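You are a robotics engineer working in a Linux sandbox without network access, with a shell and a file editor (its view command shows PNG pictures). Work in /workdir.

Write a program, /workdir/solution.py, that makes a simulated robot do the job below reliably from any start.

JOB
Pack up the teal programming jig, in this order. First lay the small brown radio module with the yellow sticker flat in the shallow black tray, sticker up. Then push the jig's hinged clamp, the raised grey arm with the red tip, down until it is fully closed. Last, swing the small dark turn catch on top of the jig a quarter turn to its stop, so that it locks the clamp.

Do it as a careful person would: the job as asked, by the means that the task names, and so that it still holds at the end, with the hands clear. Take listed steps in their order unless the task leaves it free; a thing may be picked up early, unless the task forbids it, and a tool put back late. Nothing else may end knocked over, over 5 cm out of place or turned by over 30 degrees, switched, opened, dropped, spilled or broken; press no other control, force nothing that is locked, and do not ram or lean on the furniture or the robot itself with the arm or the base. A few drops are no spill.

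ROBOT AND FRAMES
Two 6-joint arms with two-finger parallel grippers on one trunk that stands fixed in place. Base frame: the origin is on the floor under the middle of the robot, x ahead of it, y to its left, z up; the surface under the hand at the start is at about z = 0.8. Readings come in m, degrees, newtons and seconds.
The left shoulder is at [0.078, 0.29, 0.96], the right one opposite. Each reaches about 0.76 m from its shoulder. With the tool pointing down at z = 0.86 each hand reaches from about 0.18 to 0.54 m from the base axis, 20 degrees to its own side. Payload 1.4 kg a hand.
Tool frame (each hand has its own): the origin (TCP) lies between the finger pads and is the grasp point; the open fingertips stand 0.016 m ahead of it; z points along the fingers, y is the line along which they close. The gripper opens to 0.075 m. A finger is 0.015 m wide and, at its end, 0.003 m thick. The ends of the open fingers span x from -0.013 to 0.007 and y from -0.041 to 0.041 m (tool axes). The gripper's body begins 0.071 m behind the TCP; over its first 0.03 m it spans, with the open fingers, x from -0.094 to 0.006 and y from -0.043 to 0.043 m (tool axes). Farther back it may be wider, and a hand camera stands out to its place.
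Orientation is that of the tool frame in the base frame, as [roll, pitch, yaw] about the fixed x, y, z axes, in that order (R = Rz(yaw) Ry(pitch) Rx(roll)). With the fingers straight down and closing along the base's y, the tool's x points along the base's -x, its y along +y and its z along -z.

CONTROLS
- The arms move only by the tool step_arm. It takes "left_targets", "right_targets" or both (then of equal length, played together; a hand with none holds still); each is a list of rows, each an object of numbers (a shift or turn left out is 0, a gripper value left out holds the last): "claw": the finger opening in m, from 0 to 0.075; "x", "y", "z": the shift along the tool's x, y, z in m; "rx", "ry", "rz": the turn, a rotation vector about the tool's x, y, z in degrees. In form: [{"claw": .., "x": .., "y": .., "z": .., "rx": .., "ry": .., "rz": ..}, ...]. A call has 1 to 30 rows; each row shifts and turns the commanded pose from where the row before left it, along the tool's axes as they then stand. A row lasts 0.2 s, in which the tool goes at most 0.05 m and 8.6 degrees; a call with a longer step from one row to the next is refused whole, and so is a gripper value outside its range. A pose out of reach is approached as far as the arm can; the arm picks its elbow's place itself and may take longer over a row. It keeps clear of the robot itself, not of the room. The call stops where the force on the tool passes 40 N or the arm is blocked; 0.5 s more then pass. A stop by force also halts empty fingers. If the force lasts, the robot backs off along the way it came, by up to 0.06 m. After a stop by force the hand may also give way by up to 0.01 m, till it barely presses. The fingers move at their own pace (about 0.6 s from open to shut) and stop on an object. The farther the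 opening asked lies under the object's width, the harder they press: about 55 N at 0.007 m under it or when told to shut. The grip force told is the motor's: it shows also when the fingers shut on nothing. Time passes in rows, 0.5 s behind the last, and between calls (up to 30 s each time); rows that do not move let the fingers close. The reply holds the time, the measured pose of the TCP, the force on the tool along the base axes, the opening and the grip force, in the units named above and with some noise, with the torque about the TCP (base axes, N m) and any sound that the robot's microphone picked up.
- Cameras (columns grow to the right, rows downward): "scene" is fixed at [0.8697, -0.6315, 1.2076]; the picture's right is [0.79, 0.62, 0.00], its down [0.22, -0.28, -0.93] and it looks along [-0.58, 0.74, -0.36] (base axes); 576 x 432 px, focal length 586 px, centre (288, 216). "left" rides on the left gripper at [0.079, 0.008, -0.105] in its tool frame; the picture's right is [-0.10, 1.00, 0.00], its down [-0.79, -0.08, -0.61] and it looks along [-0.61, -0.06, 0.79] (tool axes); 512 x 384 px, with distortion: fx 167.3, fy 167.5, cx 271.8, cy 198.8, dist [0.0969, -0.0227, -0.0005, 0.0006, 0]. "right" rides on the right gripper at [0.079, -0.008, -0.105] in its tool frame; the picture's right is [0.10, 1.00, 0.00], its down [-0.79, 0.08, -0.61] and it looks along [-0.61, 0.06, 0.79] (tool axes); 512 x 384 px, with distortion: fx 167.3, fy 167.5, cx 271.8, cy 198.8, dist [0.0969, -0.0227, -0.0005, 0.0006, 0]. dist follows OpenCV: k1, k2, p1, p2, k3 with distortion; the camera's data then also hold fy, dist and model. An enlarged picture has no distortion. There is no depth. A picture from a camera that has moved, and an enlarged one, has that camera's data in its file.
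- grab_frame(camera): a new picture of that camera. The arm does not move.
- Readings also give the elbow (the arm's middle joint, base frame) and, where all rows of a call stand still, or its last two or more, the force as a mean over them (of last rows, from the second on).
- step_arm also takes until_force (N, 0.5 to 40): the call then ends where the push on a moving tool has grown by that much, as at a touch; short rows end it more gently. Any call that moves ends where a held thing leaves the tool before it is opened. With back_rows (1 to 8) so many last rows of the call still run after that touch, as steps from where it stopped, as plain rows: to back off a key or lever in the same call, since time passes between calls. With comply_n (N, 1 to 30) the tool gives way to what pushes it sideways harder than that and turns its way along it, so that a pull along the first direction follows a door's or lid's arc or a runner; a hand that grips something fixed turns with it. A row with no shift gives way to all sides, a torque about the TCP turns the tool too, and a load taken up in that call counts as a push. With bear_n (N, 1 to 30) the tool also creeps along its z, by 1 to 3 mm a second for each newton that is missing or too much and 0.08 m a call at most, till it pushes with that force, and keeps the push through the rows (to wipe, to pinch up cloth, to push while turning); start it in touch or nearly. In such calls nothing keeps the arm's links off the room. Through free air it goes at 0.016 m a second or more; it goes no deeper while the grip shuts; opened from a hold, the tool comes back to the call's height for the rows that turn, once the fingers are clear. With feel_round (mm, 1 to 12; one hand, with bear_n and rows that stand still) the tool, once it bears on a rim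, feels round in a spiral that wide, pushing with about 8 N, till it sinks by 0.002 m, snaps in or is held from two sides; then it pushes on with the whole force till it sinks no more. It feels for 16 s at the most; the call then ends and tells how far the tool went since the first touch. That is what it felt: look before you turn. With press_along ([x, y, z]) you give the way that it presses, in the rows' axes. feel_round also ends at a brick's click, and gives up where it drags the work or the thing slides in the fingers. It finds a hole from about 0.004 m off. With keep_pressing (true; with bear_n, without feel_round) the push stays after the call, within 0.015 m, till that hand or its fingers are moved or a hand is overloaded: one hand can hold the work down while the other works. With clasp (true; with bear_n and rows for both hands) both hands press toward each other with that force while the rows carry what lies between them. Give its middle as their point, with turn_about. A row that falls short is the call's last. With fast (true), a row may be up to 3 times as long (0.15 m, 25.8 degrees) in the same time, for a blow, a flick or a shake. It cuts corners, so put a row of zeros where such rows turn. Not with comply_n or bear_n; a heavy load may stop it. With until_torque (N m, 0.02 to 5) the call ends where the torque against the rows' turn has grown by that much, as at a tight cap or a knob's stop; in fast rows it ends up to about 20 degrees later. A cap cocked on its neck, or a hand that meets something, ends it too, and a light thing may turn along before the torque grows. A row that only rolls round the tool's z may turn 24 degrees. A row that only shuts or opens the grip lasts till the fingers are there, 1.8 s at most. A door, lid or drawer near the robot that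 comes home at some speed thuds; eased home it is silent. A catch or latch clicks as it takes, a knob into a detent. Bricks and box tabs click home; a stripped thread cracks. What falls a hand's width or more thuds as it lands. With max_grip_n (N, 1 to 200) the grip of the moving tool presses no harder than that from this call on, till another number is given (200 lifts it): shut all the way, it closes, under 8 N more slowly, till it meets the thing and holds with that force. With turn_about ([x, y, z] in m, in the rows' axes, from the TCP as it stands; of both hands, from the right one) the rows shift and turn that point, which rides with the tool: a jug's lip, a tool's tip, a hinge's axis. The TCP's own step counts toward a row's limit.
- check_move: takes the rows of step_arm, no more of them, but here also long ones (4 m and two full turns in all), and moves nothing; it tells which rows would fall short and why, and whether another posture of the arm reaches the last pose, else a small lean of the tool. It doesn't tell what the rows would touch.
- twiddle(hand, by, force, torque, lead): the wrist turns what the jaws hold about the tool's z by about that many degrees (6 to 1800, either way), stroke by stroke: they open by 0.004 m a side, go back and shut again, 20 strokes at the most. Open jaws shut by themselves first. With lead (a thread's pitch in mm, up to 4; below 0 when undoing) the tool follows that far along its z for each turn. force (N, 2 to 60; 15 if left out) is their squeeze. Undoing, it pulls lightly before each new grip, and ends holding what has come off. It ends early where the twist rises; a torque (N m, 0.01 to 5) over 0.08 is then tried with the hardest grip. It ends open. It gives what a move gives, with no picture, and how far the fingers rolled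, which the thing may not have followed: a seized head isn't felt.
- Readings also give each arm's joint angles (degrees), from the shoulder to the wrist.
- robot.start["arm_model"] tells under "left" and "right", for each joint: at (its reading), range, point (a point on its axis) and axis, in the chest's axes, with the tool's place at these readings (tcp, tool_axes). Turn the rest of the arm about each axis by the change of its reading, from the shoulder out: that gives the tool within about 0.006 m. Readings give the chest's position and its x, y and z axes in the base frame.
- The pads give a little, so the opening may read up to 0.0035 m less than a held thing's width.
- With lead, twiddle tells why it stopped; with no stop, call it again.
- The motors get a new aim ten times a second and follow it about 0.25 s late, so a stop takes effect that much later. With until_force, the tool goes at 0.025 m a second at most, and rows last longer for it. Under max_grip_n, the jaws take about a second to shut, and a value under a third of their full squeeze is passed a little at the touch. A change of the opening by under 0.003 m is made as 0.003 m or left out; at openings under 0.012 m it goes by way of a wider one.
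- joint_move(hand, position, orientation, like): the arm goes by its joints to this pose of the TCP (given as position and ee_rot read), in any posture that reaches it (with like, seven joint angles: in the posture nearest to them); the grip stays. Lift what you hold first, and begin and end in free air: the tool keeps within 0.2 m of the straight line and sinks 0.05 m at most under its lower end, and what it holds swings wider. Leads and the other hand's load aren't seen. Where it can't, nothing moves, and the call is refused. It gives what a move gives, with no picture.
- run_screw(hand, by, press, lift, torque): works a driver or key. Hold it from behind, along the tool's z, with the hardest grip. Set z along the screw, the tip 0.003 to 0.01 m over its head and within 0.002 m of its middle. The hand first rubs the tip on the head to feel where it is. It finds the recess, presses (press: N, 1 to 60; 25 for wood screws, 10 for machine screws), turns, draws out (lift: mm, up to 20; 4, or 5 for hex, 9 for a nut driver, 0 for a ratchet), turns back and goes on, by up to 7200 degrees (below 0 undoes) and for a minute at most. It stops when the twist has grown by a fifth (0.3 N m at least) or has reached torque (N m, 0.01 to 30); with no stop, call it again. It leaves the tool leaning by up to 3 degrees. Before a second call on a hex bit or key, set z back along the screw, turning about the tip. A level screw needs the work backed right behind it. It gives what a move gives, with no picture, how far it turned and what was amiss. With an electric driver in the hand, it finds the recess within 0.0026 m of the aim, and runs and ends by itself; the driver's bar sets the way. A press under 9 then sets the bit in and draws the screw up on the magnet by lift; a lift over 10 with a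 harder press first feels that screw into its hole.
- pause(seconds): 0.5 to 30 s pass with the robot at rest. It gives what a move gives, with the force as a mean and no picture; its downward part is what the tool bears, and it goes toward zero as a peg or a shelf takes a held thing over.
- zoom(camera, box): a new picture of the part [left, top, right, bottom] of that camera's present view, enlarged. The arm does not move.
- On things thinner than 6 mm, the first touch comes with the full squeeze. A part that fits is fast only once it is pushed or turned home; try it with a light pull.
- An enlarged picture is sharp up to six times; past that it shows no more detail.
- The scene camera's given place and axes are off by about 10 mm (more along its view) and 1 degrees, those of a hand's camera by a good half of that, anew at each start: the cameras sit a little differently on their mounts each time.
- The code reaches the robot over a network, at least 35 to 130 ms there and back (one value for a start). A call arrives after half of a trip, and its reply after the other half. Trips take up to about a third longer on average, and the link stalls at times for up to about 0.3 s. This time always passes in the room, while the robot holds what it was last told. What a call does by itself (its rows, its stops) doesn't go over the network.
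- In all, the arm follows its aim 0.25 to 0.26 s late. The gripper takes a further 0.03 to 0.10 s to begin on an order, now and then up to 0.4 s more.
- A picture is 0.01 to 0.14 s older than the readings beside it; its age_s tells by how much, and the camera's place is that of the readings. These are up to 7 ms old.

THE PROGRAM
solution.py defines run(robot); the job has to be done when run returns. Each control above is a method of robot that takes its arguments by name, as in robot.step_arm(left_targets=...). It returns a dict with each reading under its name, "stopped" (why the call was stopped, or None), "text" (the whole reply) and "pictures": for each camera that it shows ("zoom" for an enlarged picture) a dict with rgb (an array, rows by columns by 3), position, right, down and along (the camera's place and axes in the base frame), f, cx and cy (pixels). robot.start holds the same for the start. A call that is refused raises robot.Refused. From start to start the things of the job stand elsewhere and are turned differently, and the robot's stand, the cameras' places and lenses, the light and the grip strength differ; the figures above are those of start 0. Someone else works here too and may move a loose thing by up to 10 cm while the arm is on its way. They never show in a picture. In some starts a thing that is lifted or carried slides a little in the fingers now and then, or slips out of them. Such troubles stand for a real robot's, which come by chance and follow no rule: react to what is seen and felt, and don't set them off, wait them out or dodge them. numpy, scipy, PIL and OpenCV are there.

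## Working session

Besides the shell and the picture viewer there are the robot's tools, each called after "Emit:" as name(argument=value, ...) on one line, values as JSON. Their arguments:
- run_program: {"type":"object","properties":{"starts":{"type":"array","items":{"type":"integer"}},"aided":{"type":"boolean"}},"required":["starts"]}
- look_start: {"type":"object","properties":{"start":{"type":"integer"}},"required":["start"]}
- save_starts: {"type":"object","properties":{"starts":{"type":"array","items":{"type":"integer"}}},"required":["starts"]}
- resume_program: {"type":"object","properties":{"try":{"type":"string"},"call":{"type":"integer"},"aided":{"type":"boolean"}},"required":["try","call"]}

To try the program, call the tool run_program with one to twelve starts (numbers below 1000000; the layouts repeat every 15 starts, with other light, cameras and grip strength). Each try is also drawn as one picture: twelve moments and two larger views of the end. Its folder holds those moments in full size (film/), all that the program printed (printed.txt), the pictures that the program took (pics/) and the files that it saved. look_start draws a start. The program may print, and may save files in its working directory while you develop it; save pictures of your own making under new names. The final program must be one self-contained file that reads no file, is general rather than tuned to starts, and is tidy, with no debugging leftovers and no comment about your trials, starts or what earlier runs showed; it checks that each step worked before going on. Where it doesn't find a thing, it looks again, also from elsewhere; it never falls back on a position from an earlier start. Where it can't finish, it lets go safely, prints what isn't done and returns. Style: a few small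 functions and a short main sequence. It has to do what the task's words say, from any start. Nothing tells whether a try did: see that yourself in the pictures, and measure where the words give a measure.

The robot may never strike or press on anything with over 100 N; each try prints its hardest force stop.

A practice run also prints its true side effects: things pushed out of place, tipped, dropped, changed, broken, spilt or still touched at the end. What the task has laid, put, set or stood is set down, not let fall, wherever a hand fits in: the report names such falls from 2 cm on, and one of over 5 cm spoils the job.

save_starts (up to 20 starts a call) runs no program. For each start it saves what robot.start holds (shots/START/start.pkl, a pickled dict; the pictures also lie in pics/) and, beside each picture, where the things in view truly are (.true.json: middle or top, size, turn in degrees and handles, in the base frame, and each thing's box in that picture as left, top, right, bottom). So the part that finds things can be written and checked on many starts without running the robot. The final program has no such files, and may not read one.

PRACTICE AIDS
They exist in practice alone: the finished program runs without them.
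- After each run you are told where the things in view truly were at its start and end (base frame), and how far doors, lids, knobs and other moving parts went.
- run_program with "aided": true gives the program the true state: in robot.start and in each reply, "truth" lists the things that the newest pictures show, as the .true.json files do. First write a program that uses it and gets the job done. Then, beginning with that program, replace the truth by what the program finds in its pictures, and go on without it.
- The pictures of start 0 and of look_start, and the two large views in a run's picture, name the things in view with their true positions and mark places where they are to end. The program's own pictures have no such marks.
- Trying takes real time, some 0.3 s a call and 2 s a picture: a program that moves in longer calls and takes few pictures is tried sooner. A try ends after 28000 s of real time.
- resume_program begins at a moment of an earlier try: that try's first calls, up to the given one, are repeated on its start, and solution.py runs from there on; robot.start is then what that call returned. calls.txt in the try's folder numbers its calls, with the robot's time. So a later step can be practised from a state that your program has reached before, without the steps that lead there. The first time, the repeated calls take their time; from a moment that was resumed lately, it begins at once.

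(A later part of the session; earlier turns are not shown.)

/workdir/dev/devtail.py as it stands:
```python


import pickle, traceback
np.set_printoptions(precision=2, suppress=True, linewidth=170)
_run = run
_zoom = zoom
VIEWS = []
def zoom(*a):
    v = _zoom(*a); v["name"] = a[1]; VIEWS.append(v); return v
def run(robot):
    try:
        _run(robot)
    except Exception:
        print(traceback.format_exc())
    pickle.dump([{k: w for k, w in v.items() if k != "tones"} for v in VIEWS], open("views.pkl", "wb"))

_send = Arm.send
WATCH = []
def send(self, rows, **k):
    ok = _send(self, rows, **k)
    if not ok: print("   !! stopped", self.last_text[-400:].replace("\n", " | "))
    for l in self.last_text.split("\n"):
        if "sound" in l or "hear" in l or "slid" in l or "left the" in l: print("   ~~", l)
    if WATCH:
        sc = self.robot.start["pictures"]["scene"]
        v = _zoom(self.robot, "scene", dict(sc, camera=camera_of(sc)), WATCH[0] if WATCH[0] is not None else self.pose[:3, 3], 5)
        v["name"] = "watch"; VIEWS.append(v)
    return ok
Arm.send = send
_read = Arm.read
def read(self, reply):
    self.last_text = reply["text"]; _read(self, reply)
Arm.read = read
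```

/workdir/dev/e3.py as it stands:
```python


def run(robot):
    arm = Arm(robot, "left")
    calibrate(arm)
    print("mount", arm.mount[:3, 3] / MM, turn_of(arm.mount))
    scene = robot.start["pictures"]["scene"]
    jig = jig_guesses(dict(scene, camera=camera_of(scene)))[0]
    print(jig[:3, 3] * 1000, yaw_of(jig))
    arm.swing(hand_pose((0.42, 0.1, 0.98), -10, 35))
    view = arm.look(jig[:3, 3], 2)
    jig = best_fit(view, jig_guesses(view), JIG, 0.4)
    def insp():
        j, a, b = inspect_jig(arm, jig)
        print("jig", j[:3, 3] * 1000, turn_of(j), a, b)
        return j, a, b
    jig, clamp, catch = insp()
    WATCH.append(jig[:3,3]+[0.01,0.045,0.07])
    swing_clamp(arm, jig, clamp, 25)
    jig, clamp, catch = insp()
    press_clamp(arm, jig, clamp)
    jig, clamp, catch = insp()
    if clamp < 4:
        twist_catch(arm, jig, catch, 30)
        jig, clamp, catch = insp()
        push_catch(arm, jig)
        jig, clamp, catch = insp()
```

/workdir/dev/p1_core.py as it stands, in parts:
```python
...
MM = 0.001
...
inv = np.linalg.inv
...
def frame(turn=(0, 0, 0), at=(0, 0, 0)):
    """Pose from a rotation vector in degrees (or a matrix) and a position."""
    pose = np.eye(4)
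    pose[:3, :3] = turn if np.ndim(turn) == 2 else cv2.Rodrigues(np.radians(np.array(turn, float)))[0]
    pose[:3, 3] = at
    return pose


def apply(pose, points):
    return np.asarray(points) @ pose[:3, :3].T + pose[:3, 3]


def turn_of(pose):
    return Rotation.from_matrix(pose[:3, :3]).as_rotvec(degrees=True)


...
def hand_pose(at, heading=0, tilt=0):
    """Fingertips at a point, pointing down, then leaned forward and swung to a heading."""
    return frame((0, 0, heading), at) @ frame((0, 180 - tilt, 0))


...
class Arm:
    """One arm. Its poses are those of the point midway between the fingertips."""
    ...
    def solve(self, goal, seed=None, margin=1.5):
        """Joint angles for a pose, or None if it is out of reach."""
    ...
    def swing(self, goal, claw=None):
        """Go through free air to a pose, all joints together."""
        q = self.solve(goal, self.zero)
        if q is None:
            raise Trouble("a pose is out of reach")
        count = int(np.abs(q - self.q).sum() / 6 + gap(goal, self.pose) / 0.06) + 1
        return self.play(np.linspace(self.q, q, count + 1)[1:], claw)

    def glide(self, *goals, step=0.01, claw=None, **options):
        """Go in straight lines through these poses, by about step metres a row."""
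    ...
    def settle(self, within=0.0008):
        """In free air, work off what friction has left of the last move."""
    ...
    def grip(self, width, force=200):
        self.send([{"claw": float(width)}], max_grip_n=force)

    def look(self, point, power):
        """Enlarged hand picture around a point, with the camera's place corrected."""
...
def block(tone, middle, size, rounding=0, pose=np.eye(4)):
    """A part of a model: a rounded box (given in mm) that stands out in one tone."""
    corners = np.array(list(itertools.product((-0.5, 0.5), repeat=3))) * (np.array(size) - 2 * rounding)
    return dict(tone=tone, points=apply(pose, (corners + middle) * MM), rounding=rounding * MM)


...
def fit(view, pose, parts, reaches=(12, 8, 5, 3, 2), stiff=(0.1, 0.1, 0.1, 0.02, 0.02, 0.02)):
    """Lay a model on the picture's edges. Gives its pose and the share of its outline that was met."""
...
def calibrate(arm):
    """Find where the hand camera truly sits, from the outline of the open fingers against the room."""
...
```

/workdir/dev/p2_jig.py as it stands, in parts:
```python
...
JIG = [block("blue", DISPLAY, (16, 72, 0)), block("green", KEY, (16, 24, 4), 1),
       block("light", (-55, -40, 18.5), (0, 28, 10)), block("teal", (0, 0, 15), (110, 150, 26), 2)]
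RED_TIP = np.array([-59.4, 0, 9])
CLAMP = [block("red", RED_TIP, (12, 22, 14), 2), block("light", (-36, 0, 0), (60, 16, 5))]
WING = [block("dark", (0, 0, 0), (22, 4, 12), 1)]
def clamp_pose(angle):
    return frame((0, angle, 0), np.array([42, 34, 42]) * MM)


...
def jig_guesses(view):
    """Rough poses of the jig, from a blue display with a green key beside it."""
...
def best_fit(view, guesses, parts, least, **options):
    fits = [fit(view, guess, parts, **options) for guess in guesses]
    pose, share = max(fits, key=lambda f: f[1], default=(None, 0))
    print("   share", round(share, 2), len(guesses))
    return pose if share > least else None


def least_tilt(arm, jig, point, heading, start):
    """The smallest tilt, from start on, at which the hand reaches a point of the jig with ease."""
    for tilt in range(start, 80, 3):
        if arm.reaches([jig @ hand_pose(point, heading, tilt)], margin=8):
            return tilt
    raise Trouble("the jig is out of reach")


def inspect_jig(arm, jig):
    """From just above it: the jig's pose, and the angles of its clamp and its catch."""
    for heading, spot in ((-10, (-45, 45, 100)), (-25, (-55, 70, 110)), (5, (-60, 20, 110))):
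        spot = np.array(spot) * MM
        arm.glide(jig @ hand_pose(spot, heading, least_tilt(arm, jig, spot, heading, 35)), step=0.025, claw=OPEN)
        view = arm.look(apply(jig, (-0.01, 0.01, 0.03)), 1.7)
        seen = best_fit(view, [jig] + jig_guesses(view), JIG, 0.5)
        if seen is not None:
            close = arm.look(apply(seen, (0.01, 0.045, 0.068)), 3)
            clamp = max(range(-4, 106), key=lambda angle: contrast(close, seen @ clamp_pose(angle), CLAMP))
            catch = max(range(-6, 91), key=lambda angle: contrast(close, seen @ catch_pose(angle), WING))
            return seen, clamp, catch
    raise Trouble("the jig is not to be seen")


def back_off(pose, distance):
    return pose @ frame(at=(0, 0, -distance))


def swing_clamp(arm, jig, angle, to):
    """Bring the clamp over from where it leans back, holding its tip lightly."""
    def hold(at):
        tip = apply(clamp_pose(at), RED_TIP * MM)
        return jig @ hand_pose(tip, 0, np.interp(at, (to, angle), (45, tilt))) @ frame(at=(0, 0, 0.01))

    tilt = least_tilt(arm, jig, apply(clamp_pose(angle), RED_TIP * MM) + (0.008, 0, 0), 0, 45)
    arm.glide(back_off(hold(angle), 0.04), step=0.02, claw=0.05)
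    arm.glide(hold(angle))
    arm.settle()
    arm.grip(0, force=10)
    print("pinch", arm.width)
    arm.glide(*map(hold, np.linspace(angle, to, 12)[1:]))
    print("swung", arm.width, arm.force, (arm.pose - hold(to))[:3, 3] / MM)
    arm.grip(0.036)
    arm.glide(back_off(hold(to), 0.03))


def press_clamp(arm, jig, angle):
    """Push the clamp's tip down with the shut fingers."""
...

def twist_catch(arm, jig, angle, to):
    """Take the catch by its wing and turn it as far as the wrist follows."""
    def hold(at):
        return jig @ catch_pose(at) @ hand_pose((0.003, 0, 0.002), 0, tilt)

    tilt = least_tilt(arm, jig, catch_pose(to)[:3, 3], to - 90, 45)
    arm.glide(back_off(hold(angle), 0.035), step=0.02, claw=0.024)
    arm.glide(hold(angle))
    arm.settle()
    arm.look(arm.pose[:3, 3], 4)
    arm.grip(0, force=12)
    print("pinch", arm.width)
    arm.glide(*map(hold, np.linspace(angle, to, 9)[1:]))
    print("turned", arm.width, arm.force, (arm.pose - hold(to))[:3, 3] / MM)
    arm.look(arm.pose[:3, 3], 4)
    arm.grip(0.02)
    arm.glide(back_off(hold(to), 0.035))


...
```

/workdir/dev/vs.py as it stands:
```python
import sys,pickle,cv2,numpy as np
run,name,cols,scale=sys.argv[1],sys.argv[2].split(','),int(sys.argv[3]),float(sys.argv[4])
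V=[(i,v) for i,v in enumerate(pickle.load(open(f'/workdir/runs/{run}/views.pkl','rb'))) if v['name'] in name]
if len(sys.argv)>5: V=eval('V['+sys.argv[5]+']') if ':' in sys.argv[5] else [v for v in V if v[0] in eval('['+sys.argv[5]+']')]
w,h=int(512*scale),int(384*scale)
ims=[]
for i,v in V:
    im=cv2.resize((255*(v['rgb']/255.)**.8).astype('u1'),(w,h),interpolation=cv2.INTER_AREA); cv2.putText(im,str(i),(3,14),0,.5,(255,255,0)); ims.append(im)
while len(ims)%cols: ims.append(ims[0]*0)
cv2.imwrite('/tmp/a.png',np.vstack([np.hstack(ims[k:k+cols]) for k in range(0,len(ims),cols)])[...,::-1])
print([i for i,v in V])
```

Emit:
run_program(starts=[1], aided=true)

```text
start 1: the program ran to its end; ended at 51 s after 56 calls; force stops 0; side effects: none; picture: runs/006_start1/film.png
truly, at the start (base frame, m): spare radio module with the yellow sticker middle [0.361, -0.007, 0.805], turned 51.0 degrees; black module tray middle [0.363, -0.244, 0.804], turned 9.0 degrees; jig clamp middle [0.696, 0.024, 0.881], turned to 105.0 degrees (shut 0.0, open 105.0); jig turn catch middle [0.643, 0.052, 0.852], turned to 90.0 degrees (shut 0.0, open 90.0); START key middle [0.604, -0.058, 0.83], slid to -0.0 (shut 0.0, open 0.002); module programming jig middle [0.64, -0.01, 0.823], turned -90.0 degrees
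truly, at the end (base frame, m): spare radio module with the yellow sticker middle [0.361, -0.007, 0.805], turned 51.0 degrees; black module tray middle [0.363, -0.244, 0.804], turned 9.0 degrees; jig clamp middle [0.657, 0.023, 0.875], turned to 46.3 degrees (shut 0.0, open 105.0); jig turn catch middle [0.644, 0.051, 0.852], turned to 90.0 degrees (shut 0.0, open 90.0); module programming jig middle [0.641, -0.01, 0.823], turned -90.0 degrees; START key middle [0.604, -0.058, 0.83], slid to -0.0 (shut 0.0, open 0.002); yellow screen cloth middle [0.804, 0.069, 0.803], its own corners [[0.735, 0.134, 0.803], [0.742, 0.006, 0.805], [0.869, 0.007, 0.803], [0.863, 0.134, 0.803]], 100% lying open; jig USB lead middle [0.786, -0.071, 0.807]; grey jig plug middle [0.81, -0.169, 0.82], turned 180.0 degrees; PING key middle [0.778, -0.215, 0.84], slid to -0.0 (shut 0.0, open 0.002); console power switch middle [0.812, -0.208, 0.84], turned to 12.0 degrees (shut -12.0, open 12.0); LOG key middle [0.778, -0.249, 0.84], slid to -0.0 (shut 0.0, open 0.002); fresh fume filter middle [0.91, -0.065, 0.807], turned -90.0 degrees; METER key middle [0.778, -0.283, 0.84], slid to -0.0 (shut 0.0, open 0.002); tester contact arm middle [0.599, -0.356, 0.834], turned to -40.0 degrees (shut -40.0, open 0.0); FLASH key middle [0.778, -0.317, 0.84], slid to -0.0 (shut 0.0, open 0.002)
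truly, parts that move: jig clamp turns from 0 (shut) to 105 (open) degrees: 105 at the start, 46.3 to 105 on the way, 46.3 at the end; jig turn catch turns from 0 (shut) to 90 (open) degrees: 90 at the start, 90 to 90 on the way, 90 at the end; START key slides from 0 (shut) to 2 (open) mm: -0 at the start, -0 to -0 on the way, -0 at the end; PING key slides from 0 (shut) to 2 (open) mm: -0 at the start, -0 to -0 on the way, -0 at the end; console power switch turns from -12 (shut) to 12 (open) degrees: 12 at the start, 12 to 12 on the way, 12 at the end; LOG key slides from 0 (shut) to 2 (open) mm: -0 at the start, -0 to -0 on the way, -0 at the end; METER key slides from 0 (shut) to 2 (open) mm: -0 at the start, -0 to -0 on the way, -0 at the end; tester contact arm turns from -40 (shut) to 0 (open) degrees: -40 at the start, -40 to -40 on the way, -40 at the end
mount [-0.63 -2.98 -4.71] [-0.02 -0.05 -0.03]
[665.57  11.39 806.75] -1.9241135214367966
   share 0.83 1
   share 0.99 2
jig [641.8  -10.74 802.99] [-0.88 -0.69 -2.41] 104 90
pinch 0.022
swung 0.022 [-2.4  2.1  1.9] [11.72 -1.18 18.7 ]
   share 0.99 2
jig [641.7  -10.98 802.81] [-0.84 -0.76 -2.82] 4 88
press [ 4.9 -2.5  0.1] [-1.31  0.43 -1.91]
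press [ 0.2 -0.4 -0.1] [ -3.38   0.57 -10.49]
press [-2.8  2.2  1. ] [ -2.75   0.33 -12.05]
press [-0.6  1.2  1. ] [ -3.37   0.53 -15.17]
press [ 2.2 -0.2  2. ] [ -2.49  -0.29 -16.99]
   share 0.98 2
jig [641.62 -11.09 803.99] [-0.97 -0.8  -2.77] 15 87
```

```bash
cd /workdir/dev; python3 vs.py 006_start1 watch,left 6 0.62 4:28
```

```text
[4, 5, 6, 7, 8, 9, 10, 11, 12, 13, 14, 15, 16, 17, 18, 19, 20, 21, 22, 23, 24, 25, 26, 27]
```

View /tmp/a.png

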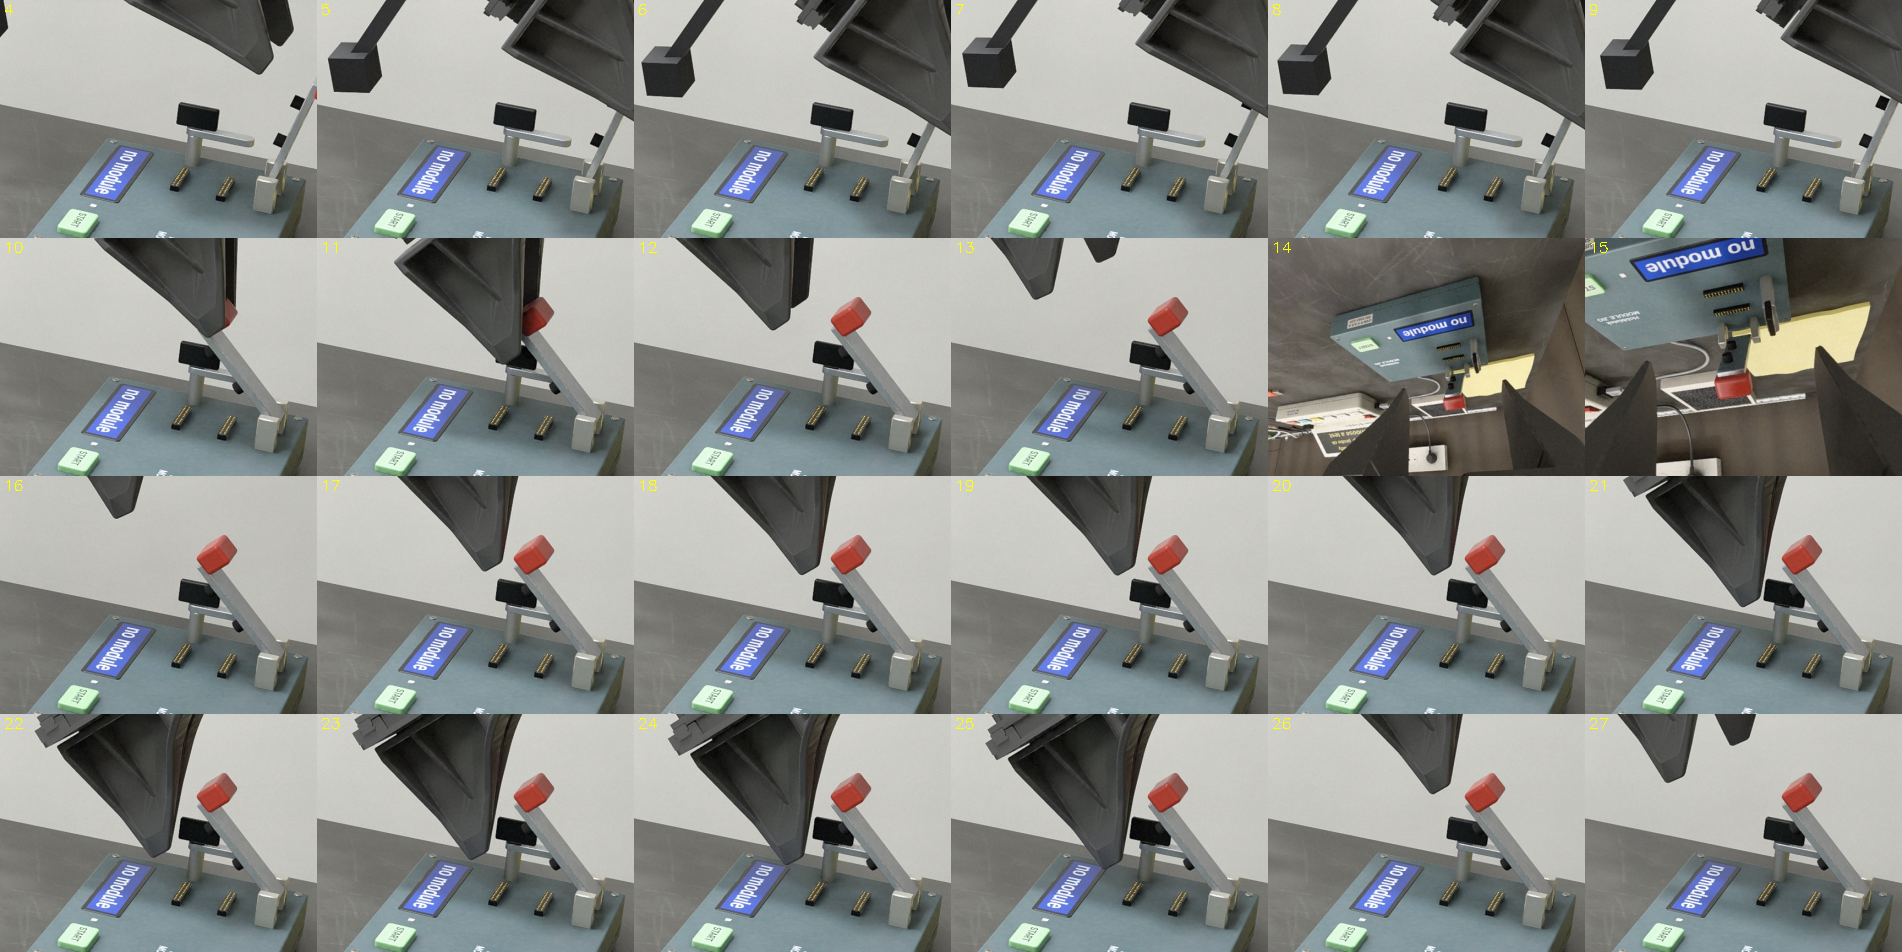

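```bash
cd /workdir/dev; python3 - <<'E'
s=open('p2_jig.py').read()
s=s.replace('''CLAMP = [block("red", RED_TIP, (12, 22, 14), 2), block("light", (-36, 0, 0), (60, 16, 5))]''','''CLAMP = [block("red", RED_TIP, (12, 22, 14), 2)]''')
a=s.index('def swing_clamp'); b=s.index('def twist_catch')
s=s[:a]+'''def push_clamp(arm, jig, angle):
    """Lay the flat side of the shut fingers over the clamp's tip, and draw it over and down."""
    def touch(at, lift):
        edge = apply(clamp_pose(at), (RED_TIP + (-6, 0, 7)) * MM) + (0, 0, lift)
        return jig @ hand_pose(edge, -15, np.interp(at, (0, angle + 1), (42, tilt))) @ frame(at=(-0.0065, 0, 0.009))

    tilt = least_tilt(arm, jig, apply(clamp_pose(angle), RED_TIP * MM) + (0.02, 0, 0.02), -15, 42)
    print("tilt", tilt)
    arm.grip(0)
    arm.glide(back_off(touch(angle, 0.015), 0.03), touch(angle, 0.012), step=0.02)
    arm.settle()
    for at in np.linspace(angle, 0, 8):
        arm.glide(touch(at, -0.01), step=0.005)
        print("push", round(at), arm.force, (arm.pose - touch(at, 0))[:3, 3] / MM)
    for depth in (-15, -20, -30):
        arm.glide(touch(0, depth * MM), step=0.004)
        print("press", arm.force, (arm.pose - touch(0, 0))[:3, 3] / MM)
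    arm.glide(touch(0, 0.03))


'''+s[b:]
s=s.replace("            return seen, clamp, catch","            return seen, clamp if clamp < 92 else 105, catch")
open('p2_jig.py','w').write(s)
s=open('e3.py').read()
s=s.replace("[0.01,0.045,0.07])\n    swing_clamp(arm, jig, clamp, 25)\n    jig, clamp, catch = insp()\n    press_clamp(arm, jig, clamp)","[0.04,0.045,0.07])\n    push_clamp(arm, jig, clamp)")
open('e3.py','w').write(s)
E
cat p1_core.py p2_jig.py e3.py devtail.py > ../solution.py
```

```text
(no output)
```

Emit:
run_program(starts=[1], aided=true)

```text
start 1: the program ran to its end; ended at 78 s after 96 calls; force stops 0; side effects: none; picture: runs/007_start1/film.png
truly, at the start (base frame, m): spare radio module with the yellow sticker middle [0.361, -0.007, 0.805], turned 51.0 degrees; black module tray middle [0.363, -0.244, 0.804], turned 9.0 degrees; jig clamp middle [0.696, 0.024, 0.881], turned to 105.0 degrees (shut 0.0, open 105.0); jig turn catch middle [0.643, 0.052, 0.852], turned to 90.0 degrees (shut 0.0, open 90.0); START key middle [0.604, -0.058, 0.83], slid to -0.0 (shut 0.0, open 0.002); module programming jig middle [0.64, -0.01, 0.823], turned -90.0 degrees
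truly, at the end (base frame, m): spare radio module with the yellow sticker middle [0.361, -0.007, 0.805], turned 51.0 degrees; black module tray middle [0.363, -0.244, 0.804], turned 9.0 degrees; jig clamp middle [0.638, 0.024, 0.846], turned to -0.0 degrees (shut 0.0, open 105.0); jig turn catch middle [0.637, 0.047, 0.852], turned to 30.2 degrees (shut 0.0, open 90.0); module programming jig middle [0.639, -0.01, 0.823], turned -89.0 degrees; START key middle [0.603, -0.058, 0.83], slid to -0.0 (shut 0.0, open 0.002); yellow screen cloth middle [0.804, 0.069, 0.803], its own corners [[0.735, 0.134, 0.803], [0.742, 0.006, 0.805], [0.869, 0.007, 0.803], [0.863, 0.134, 0.803]], 100% lying open; jig USB lead middle [0.785, -0.07, 0.807]; grey jig plug middle [0.81, -0.169, 0.82], turned 180.0 degrees; PING key middle [0.778, -0.215, 0.84], slid to -0.0 (shut 0.0, open 0.002); console power switch middle [0.812, -0.208, 0.84], turned to 12.0 degrees (shut -12.0, open 12.0); LOG key middle [0.778, -0.249, 0.84], slid to -0.0 (shut 0.0, open 0.002); fresh fume filter middle [0.91, -0.065, 0.807], turned -90.0 degrees; METER key middle [0.778, -0.283, 0.84], slid to -0.0 (shut 0.0, open 0.002); tester contact arm middle [0.599, -0.356, 0.834], turned to -40.0 degrees (shut -40.0, open 0.0); FLASH key middle [0.778, -0.317, 0.84], slid to -0.0 (shut 0.0, open 0.002)
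truly, parts that move: jig clamp turns from 0 (shut) to 105 (open) degrees: 105 at the start, -0 to 105 on the way, -0 at the end; jig turn catch turns from 0 (shut) to 90 (open) degrees: 90 at the start, 30.2 to 90 on the way, 30.2 at the end; START key slides from 0 (shut) to 2 (open) mm: -0 at the start, -0 to -0 on the way, -0 at the end; PING key slides from 0 (shut) to 2 (open) mm: -0 at the start, -0 to -0 on the way, -0 at the end; console power switch turns from -12 (shut) to 12 (open) degrees: 12 at the start, 12 to 12 on the way, 12 at the end; LOG key slides from 0 (shut) to 2 (open) mm: -0 at the start, -0 to -0 on the way, -0 at the end; METER key slides from 0 (shut) to 2 (open) mm: -0 at the start, -0 to -0 on the way, -0 at the end; tester contact arm turns from -40 (shut) to 0 (open) degrees: -40 at the start, -40 to -40 on the way, -40 at the end
mount [-0.63 -2.98 -4.71] [-0.02 -0.05 -0.03]
[665.57  11.39 806.75] -1.9241135214367966
   share 0.81 1
   share 0.99 2
jig [641.94 -10.52 802.73] [-0.83 -0.77 -2.33] 105 90
tilt 63
push 105 [ 4.7 -2.6  3.8] [ 5.06 -2.54  0.86]
push 90 [ 8.4 -2.6  1.5] [ 7.14 -4.55  0.78]
push 75 [12.7 -6.6 -0.6] [ 6.65 -4.52  1.2 ]
push 60 [-7.   5.6 -1.6] [ 0.9  -3.88 -7.01]
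push 45 [ 6.3 -3.2 -1.4] [ -0.58   0.53 -17.95]
push 30 [-2.2  2.2 -0.6] [ -1.31   1.   -17.52]
   ~~ heard: click
push 15 [-8.7  5.5 -0.6] [  1.6   -0.14 -10.52]
push 0 [ 3.3 -0.8  1.9] [ 9.33 -2.35  4.29]
press [-8.7  5.6  1.9] [10.24 -2.68  2.61]
press [ 1.4 -1.   5.4] [12.25 -3.52  1.23]
press [ 3.5 -0.8  6.4] [15.85 -5.2  -2.24]
   share 0.96 2
jig [639.06 -12.63 803.71] [-0.96 -0.96 -1.56] 0 86
pinch 0.0037
turned 0.0037 [11.8 -3.   3.8] [-0.93  5.66  0.09]
   share 0.95 2
jig [638.2  -13.26 802.48] [-0.86 -0.86 -1.46] 0 33
push [-6.5  3.1  0. ] [-3.26  1.97  3.74]
push [-7.2  3.1 -0.7] [-1.87  0.28  2.34]
push [-8.2  3.4  0.1] [-1.21 -0.63  1.9 ]
push [-8.   3.   0.6] [-0.24 -2.11  0.99]
   share 0.95 2
jig [637.74 -13.26 802.99] [-0.75 -0.76 -1.53] 0 32
```

```bash
cd /workdir/dev; python3 vs.py 007_start1 watch,left 7 0.54 6:55
```

```text
[6, 7, 8, 9, 10, 11, 12, 13, 14, 15, 16, 17, 18, 19, 20, 21, 22, 23, 24, 25, 26, 27, 28, 29, 30, 31, 32, 33, 34, 35, 36, 37, 38, 39, 40, 41, 42, 43, 44, 45, 46, 47, 48, 49, 50, 51, 52]
```

View /tmp/a.png

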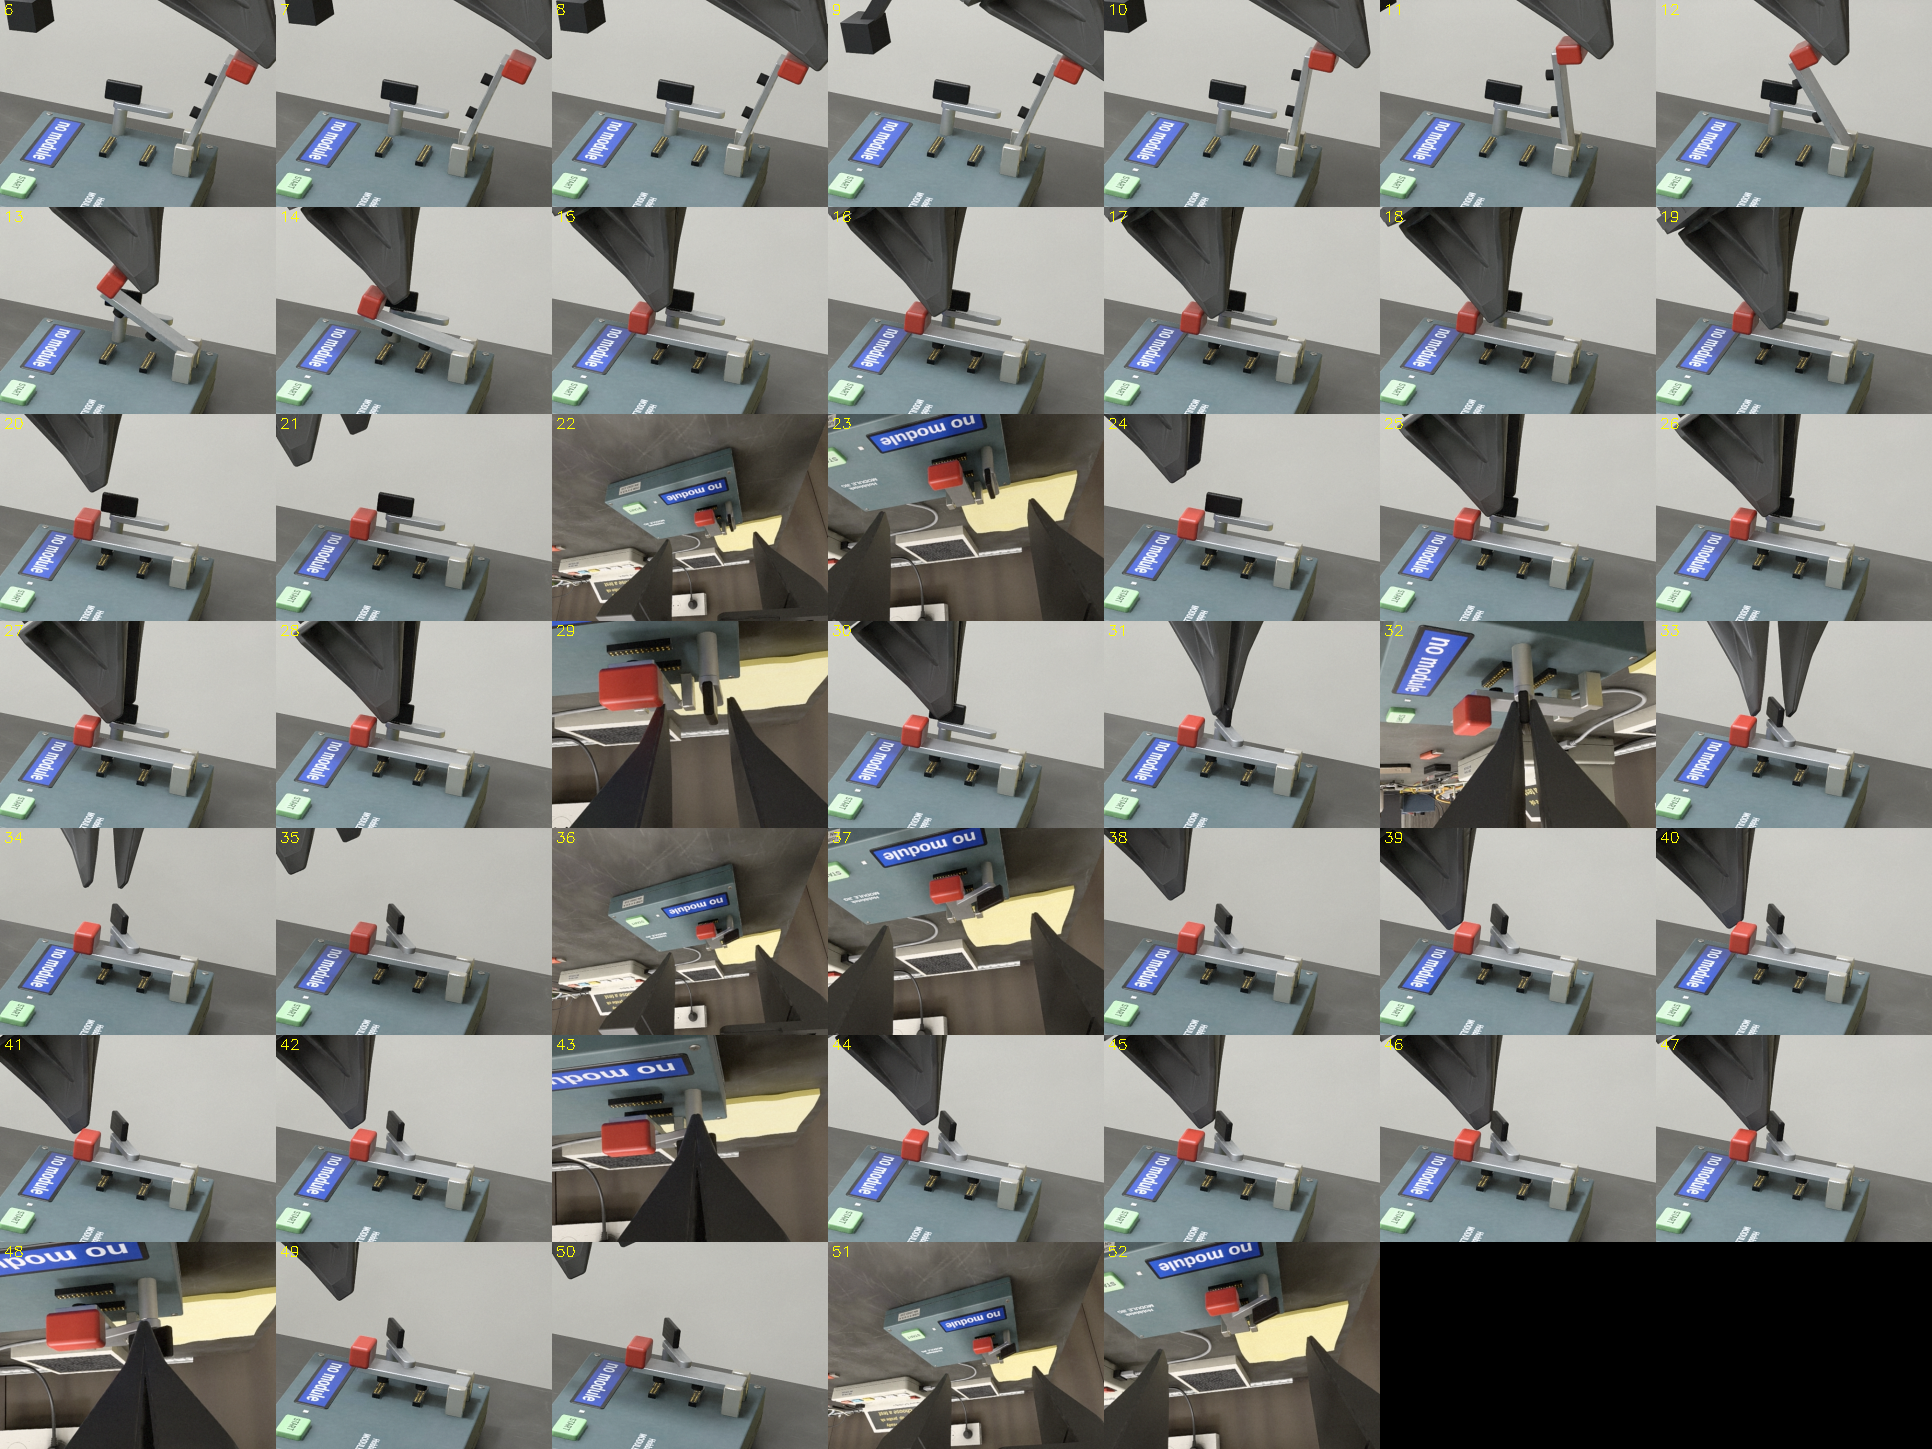

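```bash
cd /workdir/dev; cat > e4.py <<'E'


def run(robot):
    arm = Arm(robot, "left")
    calibrate(arm)
    arm.swing(hand_pose((0.42, 0.1, 0.98), -10, 35))
    view = arm.look((0.6, 0.02, 0.8), 2)
    jig = best_fit(view, jig_guesses(view), JIG, 0.4)
    jig, a, b = inspect_jig(arm, jig)
    j0 = jig
    arm.grip(0)
    p = np.array([-35., 70, 70])
    D = []
    steps = [(0,0,0)] + [s for ax in np.eye(3) for s in [ax*3]*3 + [-ax*3]*4 + [ax*3]] + [(1,0,0),(1,0,0),(0,1,0),(0,1,0),(0,0,1),(0,0,1),(0,0,-1),(0,0,-1),(-1,0,0),(0,-1,0), (-10,0,10), (10,0,-10)]
    for s in steps:
        p = p + s
        goal = j0 @ hand_pose(p * MM, -5, 45)
        arm.glide(goal)
        q = arm.solve(arm.pose)
        view = arm.look(apply(jig, (-0.02, 0.0, 0.03)), 1.7)
        jig, share = fit(view, jig, JIG)
        true = (inv(jig) @ arm.pose)[:3, 3] / MM
        read = (inv(j0) @ arm.pose)[:3, 3] / MM
        print(np.array(s), "q err", q - arm.q, "slack", arm.slack, "read", read - p, "true-read", true - read, turn_of(inv(jig) @ j0), round(share, 2))
E
cat p1_core.py p2_jig.py e4.py devtail.py > ../solution.py
```

```text
(no output)
```

Emit:
run_program(starts=[1])

```text
start 1: the program ran to its end; ended at 58 s after 83 calls; force stops 0; side effects: none; picture: runs/008_start1/film.png
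truly, at the start (base frame, m): spare radio module with the yellow sticker middle [0.361, -0.007, 0.805], turned 51.0 degrees; black module tray middle [0.363, -0.244, 0.804], turned 9.0 degrees; jig clamp middle [0.696, 0.024, 0.881], turned to 105.0 degrees (shut 0.0, open 105.0); jig turn catch middle [0.643, 0.052, 0.852], turned to 90.0 degrees (shut 0.0, open 90.0); START key middle [0.604, -0.058, 0.83], slid to -0.0 (shut 0.0, open 0.002); module programming jig middle [0.64, -0.01, 0.823], turned -90.0 degrees
truly, at the end (base frame, m): spare radio module with the yellow sticker middle [0.361, -0.007, 0.805], turned 51.0 degrees; black module tray middle [0.363, -0.244, 0.804], turned 9.0 degrees; jig clamp middle [0.696, 0.024, 0.881], turned to 105.0 degrees (shut 0.0, open 105.0); jig turn catch middle [0.643, 0.052, 0.852], turned to 90.0 degrees (shut 0.0, open 90.0); module programming jig middle [0.64, -0.01, 0.823], turned -90.0 degrees; START key middle [0.604, -0.058, 0.83], slid to -0.0 (shut 0.0, open 0.002); yellow screen cloth middle [0.804, 0.069, 0.803], its own corners [[0.735, 0.134, 0.803], [0.742, 0.006, 0.805], [0.869, 0.007, 0.803], [0.863, 0.134, 0.803]], 100% lying open; jig USB lead middle [0.785, -0.071, 0.807]; grey jig plug middle [0.81, -0.169, 0.82], turned 180.0 degrees; PING key middle [0.778, -0.215, 0.84], slid to -0.0 (shut 0.0, open 0.002); fresh fume filter middle [0.91, -0.065, 0.807], turned -90.0 degrees; console power switch middle [0.812, -0.208, 0.84], turned to 12.0 degrees (shut -12.0, open 12.0); LOG key middle [0.778, -0.249, 0.84], slid to -0.0 (shut 0.0, open 0.002); METER key middle [0.778, -0.283, 0.84], slid to -0.0 (shut 0.0, open 0.002); tester contact arm middle [0.599, -0.356, 0.834], turned to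 -40.0 degrees (shut -40.0, open 0.0); FLASH key middle [0.778, -0.317, 0.84], slid to -0.0 (shut 0.0, open 0.002)
truly, parts that move: jig clamp turns from 0 (shut) to 105 (open) degrees: 105 at the start, 105 to 105 on the way, 105 at the end; jig turn catch turns from 0 (shut) to 90 (open) degrees: 90 at the start, 90 to 90 on the way, 90 at the end; START key slides from 0 (shut) to 2 (open) mm: -0 at the start, -0 to -0 on the way, -0 at the end; PING key slides from 0 (shut) to 2 (open) mm: -0 at the start, -0 to -0 on the way, -0 at the end; console power switch turns from -12 (shut) to 12 (open) degrees: 12 at the start, 12 to 12 on the way, 12 at the end; LOG key slides from 0 (shut) to 2 (open) mm: -0 at the start, -0 to -0 on the way, -0 at the end; METER key slides from 0 (shut) to 2 (open) mm: -0 at the start, -0 to -0 on the way, -0 at the end; tester contact arm turns from -40 (shut) to 0 (open) degrees: -40 at the start, -40 to -40 on the way, -40 at the end
86
[-0. -0. -3.] q err [-0.09 -0.1  -0.21  0.53 -0.3  -0.34] slack [-0.12  0.72  0.42 -0.2  -0.08 -0.17] read [-0.61  0.48  1.02] true-read [ 1.25 -0.42 -0.17] [-0.66  0.23 -0.11] 0.87
[0. 0. 3.] q err [-0.12 -0.06  0.07  0.08 -0.33 -0.32] slack [-0.14 -0.72 -0.42  0.2  -0.09 -0.19] read [-0.38  0.65 -0.26] true-read [ 0.55 -0.18 -1.38] [-0.63  0.35  0.05] 0.87
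[1 0 0] q err [ 0.01  0.    0.06  0.06 -0.21 -0.29] slack [-0.22  0.72 -0.42  0.2  -0.15 -0.25] read [-0.74 -0.31 -0.69] true-read [ 0.71  1.08 -1.27] [-0.87  0.33 -0.12] 0.86
[1 0 0] q err [-0.05  0.11 -0.34  0.26 -0.19 -0.22] slack [-0.22  0.72 -0.42  0.2  -0.15 -0.25] read [ 0.49 -0.12  0.51] true-read [ 1.67 -1.01 -0.47] [-0.74  0.21 -0.09] 0.87
[0 1 0] q err [-0.07  0.17  0.21 -0.34 -0.13 -0.16] slack [-0.22 -0.08  0.42 -0.2  -0.15 -0.25] read [ 0.09  0.43 -2.36] true-read [ 0.61 -0.74 -0.56] [-0.64  0.27  0.01] 0.86
[0 1 0] q err [-0.06  0.23  0.02 -0.11 -0.15 -0.14] slack [-0.22 -0.72  0.42 -0.2  -0.15 -0.25] read [ 0.03  0.33 -2.27] true-read [ 1.04 -0.84 -1.21] [-0.63  0.3   0.02] 0.86
[0 0 1] q err [ 0.    0.36 -0.94  0.86 -0.03 -0.06] slack [-0.22 -0.72 -0.42  0.2  -0.15 -0.25] read [ 0.69 -0.38  0.59] true-read [ 1.48 -1.19 -1.41] [-0.66  0.25 -0.02] 0.86
[0 0 1] q err [-0.05  0.34 -0.84  0.54 -0.11 -0.15] slack [-0.22 -0.72 -0.42  0.2  -0.15 -0.25] read [ 1.45 -0.4   0.82] true-read [ 1.61 -1.04 -1.33] [-0.68  0.2  -0.06] 0.87
[ 0  0 -1] q err [ 0.    0.3  -0.26  0.03 -0.01 -0.04] slack [-0.21 -0.18  0.42 -0.2  -0.14 -0.24] read [ 0.6  -0.26 -1.36] true-read [ 1.58 -1.29 -1.11] [-0.69  0.22 -0.1 ] 0.86
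[ 0  0 -1] q err [-0.02  0.23 -0.05 -0.01 -0.02 -0.1 ] slack [-0.2   0.36  0.42 -0.2  -0.14 -0.24] read [-0.06  0.25 -1.97] true-read [ 1.46 -0.97 -0.81] [-0.74  0.22 -0.09] 0.87
[-1  0  0] q err [ 0.15  0.41 -0.18  0.16  0.01 -0.07] slack [ 0.16 -0.72  0.42 -0.2   0.12  0.03] read [-0.96 -1.22 -3.31] true-read [ 2.38  1.07 -1.67] [-0.68  0.26  0.13] 0.86
[ 0 -1  0] q err [ 0.12  0.31  0.11 -0.05 -0.08 -0.16] slack [ 0.22  0.08 -0.42  0.2   0.15  0.25] read [-1.33 -0.95 -3.81] true-read [ 2.44  1.87 -1.27] [-0.69  0.26  0.12] 0.86
[-10   0  10] q err [-0.    0.58 -0.61  0.42 -0.43  0.11] slack [ 0.22 -0.72  0.42  0.2   0.15  0.25] read [ 0.1  -1.58 -2.82] true-read [ 2.23  3.14 -0.82] [-0.61  0.35  0.24] 0.86
[ 10   0 -10] q err [ 0.03 -0.29  0.35 -0.13 -0.16 -0.05] slack [-0.22  0.72 -0.42 -0.2  -0.15 -0.25] read [-0.92 -0.45  0.87] true-read [ 0.79 -1.12  0.17] [-0.78  0.23 -0.28] 0.87
```

```bash
cd /workdir; d=$(ls -d runs/* | tail -1); echo $d; sed 's/  */ /g; s/\[ /[/g; s/ \]/]/g' $d/printed.txt | head -22
```

```text
runs/008_start1
 share 0.8 1
 share 0.99 2
[0 0 0] q err [0.07 0.21 -0.05 0.15 -0.26 0.14] slack [-0.22 -0.72 0.42 -0.2 0.15 0.25] read [-1.16 -1.25 -2.32] true-read [0.62 -0.3 -1.27] [-0.59 0.38 -0.28] 0.88
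[3. 0. 0.] q err [-0. -0.12 -0.29 0.44 -0.18 -0.12] slack [-0.22 0.72 -0.42 0.2 -0.15 -0.25] read [-0.18 -0.44 2.] true-read [1.46 -0.77 -0.57] [-0.72 0.24 -0.12] 0.86
[3. 0. 0.] q err [0.04 0.09 -0.24 0.41 -0.1 -0.04] slack [-0.22 0.72 -0.42 0.2 -0.15 -0.25] read [-0.74 -0.46 -0.38] true-read [0.98 -0.84 -0.38] [-0.66 0.24 -0.06] 0.87
[3. 0. 0.] q err [0.05 -0.16 0.32 -0.18 0.05 -0.03] slack [-0.22 0.72 -0.42 0.2 -0.15 -0.25] read [-0.69 -0.12 -0.05] true-read [1.29 -1.42 -0.5] [-0.78 0.23 -0.14] 0.86
[-3. -0. -0.] q err [0.08 0.28 0.04 0.02 -0.16 -0.05] slack [0.22 -0.72 0.42 -0.2 0.15 0.25] read [-1.18 -0.95 -3.3] true-read [1.64 0.82 -1.51] [-0.59 0.24 0.18] 0.87
[-3. -0. -0.] q err [0.06 0.21 0.02 0.32 -0.2 -0.09] slack [0.22 -0.72 0.42 -0.2 0.15 0.25] read [-1.94 -0.4 -3.18] true-read [1.45 2.38 -1.16] [-0.64 0.36 0.13] 0.86
[-3. -0. -0.] q err [-0.04 0.33 -0.19 0.6 -0.3 -0.19] slack [0.22 -0.72 0.42 -0.2 0.15 0.25] read [-1.83 0.5 -3.66] true-read [2.23 2.35 -1.65] [-0.56 0.3 0.18] 0.86
[-3. -0. -0.] q err [-0.1 0.37 -0.28 0.62 -0.44 -0.24] slack [0.22 -0.72 0.42 -0.2 0.15 0.25] read [-1.44 0.55 -3.53] true-read [2.15 3.05 -1.15] [-0.61 0.37 0.17] 0.83
[3. 0. 0.] q err [-0.18 -0.3 0.62 -0.41 -0.25 -0.34] slack [-0.22 0.72 -0.42 0.2 -0.15 -0.25] read [-0.48 1.66 -0.2] true-read [1.93 0.17 -0.67] [-0.78 0.27 -0.04] 0.87
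[0. 3. 0.] q err [-0.05 -0.17 0.26 -0.17 -0.19 -0.18] slack [-0.22 -0.72 0.42 -0.2 -0.15 -0.25] read [-0.34 0.15 0.32] true-read [1.7 -0.87 -1.36] [-0.69 0.3 -0.09] 0.87
[0. 3. 0.] q err [0.04 0.19 -0.01 0.23 0.09 -0.08] slack [-0.22 -0.72 0.42 -0.2 -0.15 -0.25] read [-1.09 0.47 -2.4] true-read [1.47 -0.72 -1.44] [-0.66 0.3 -0.07] 0.87
[0. 3. 0.] q err [0.03 0.27 0.02 0.14 0.19 -0.08] slack [-0.22 -0.72 0.42 -0.2 -0.15 -0.25] read [-0.94 0.82 -3.14] true-read [1.59 -1.16 -1.64] [-0.58 0.19 0.13] 0.87
[-0. -3. -0.] q err [0.04 0.18 -0.67 0.69 0.09 0.02] slack [0.22 0.72 -0.42 0.2 0.15 0.25] read [0.33 -0.35 1.01] true-read [1.81 1.82 -2.67] [-0.6 0.34 0.26] 0.88
[-0. -3. -0.] q err [0.01 0. -0.35 0.38 -0.14 -0.18] slack [0.22 0.72 -0.42 0.2 0.15 0.25] read [0.08 -0.54 1.28] true-read [2.95 1.68 -0.58] [-0.72 0.16 0.08] 0.88
[-0. -3. -0.] q err [0.05 0.02 -0.3 0.18 -0.26 -0.25] slack [0.22 0.72 -0.42 0.2 0.15 0.25] read [0.26 -1.38 1.24] true-read [2.93 2.03 -0.52] [-0.76 0.21 0.03] 0.88
[-0. -3. -0.] q err [0.08 0.08 -0.49 0.42 -0.27 -0.21] slack [0.22 0.72 -0.42 0.2 0.15 0.25] read [0.09 -1.69 1.36] true-read [1.81 2.3 -0.3] [-0.67 0.24 0.17] 0.87
[0. 3. 0.] q err [0.08 0.16 0.14 0.08 -0.06 -0.33] slack [-0.22 -0.72 0.42 -0.2 -0.15 -0.25] read [-1.51 -0.2 -2.8] true-read [0.33 -0.25 -1.89] [-0.58 0.44 -0.01] 0.86
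[0. 0. 3.] q err [-0.01 0.33 -0.35 0.48 -0.17 -0.3] slack [-0.22 -0.72 -0.42 0.2 -0.15 -0.25] read [-0.69 0.07 -2.23] true-read [0.24 0.31 -2.38] [-0.56 0.44 -0.06] 0.87
[0. 0. 3.] q err [-0.06 0.49 -0.66 0.51 -0.21 -0.29] slack [-0.22 -0.72 -0.42 0.2 -0.15 -0.25] read [0.48 -0.05 -1.82] true-read [0.88 -0.3 -1.19] [-0.62 0.31 -0.02] 0.87
[0. 0. 3.] q err [-0.02 0.35 -0.29 0.29 -0.18 -0.27] slack [-0.22 -0.72 -0.42 0.2 -0.15 -0.25] read [-0.29 -0.03 -2.31] true-read [1.16 -0.43 -1.56] [-0.6 0.26 -0.07] 0.85
```

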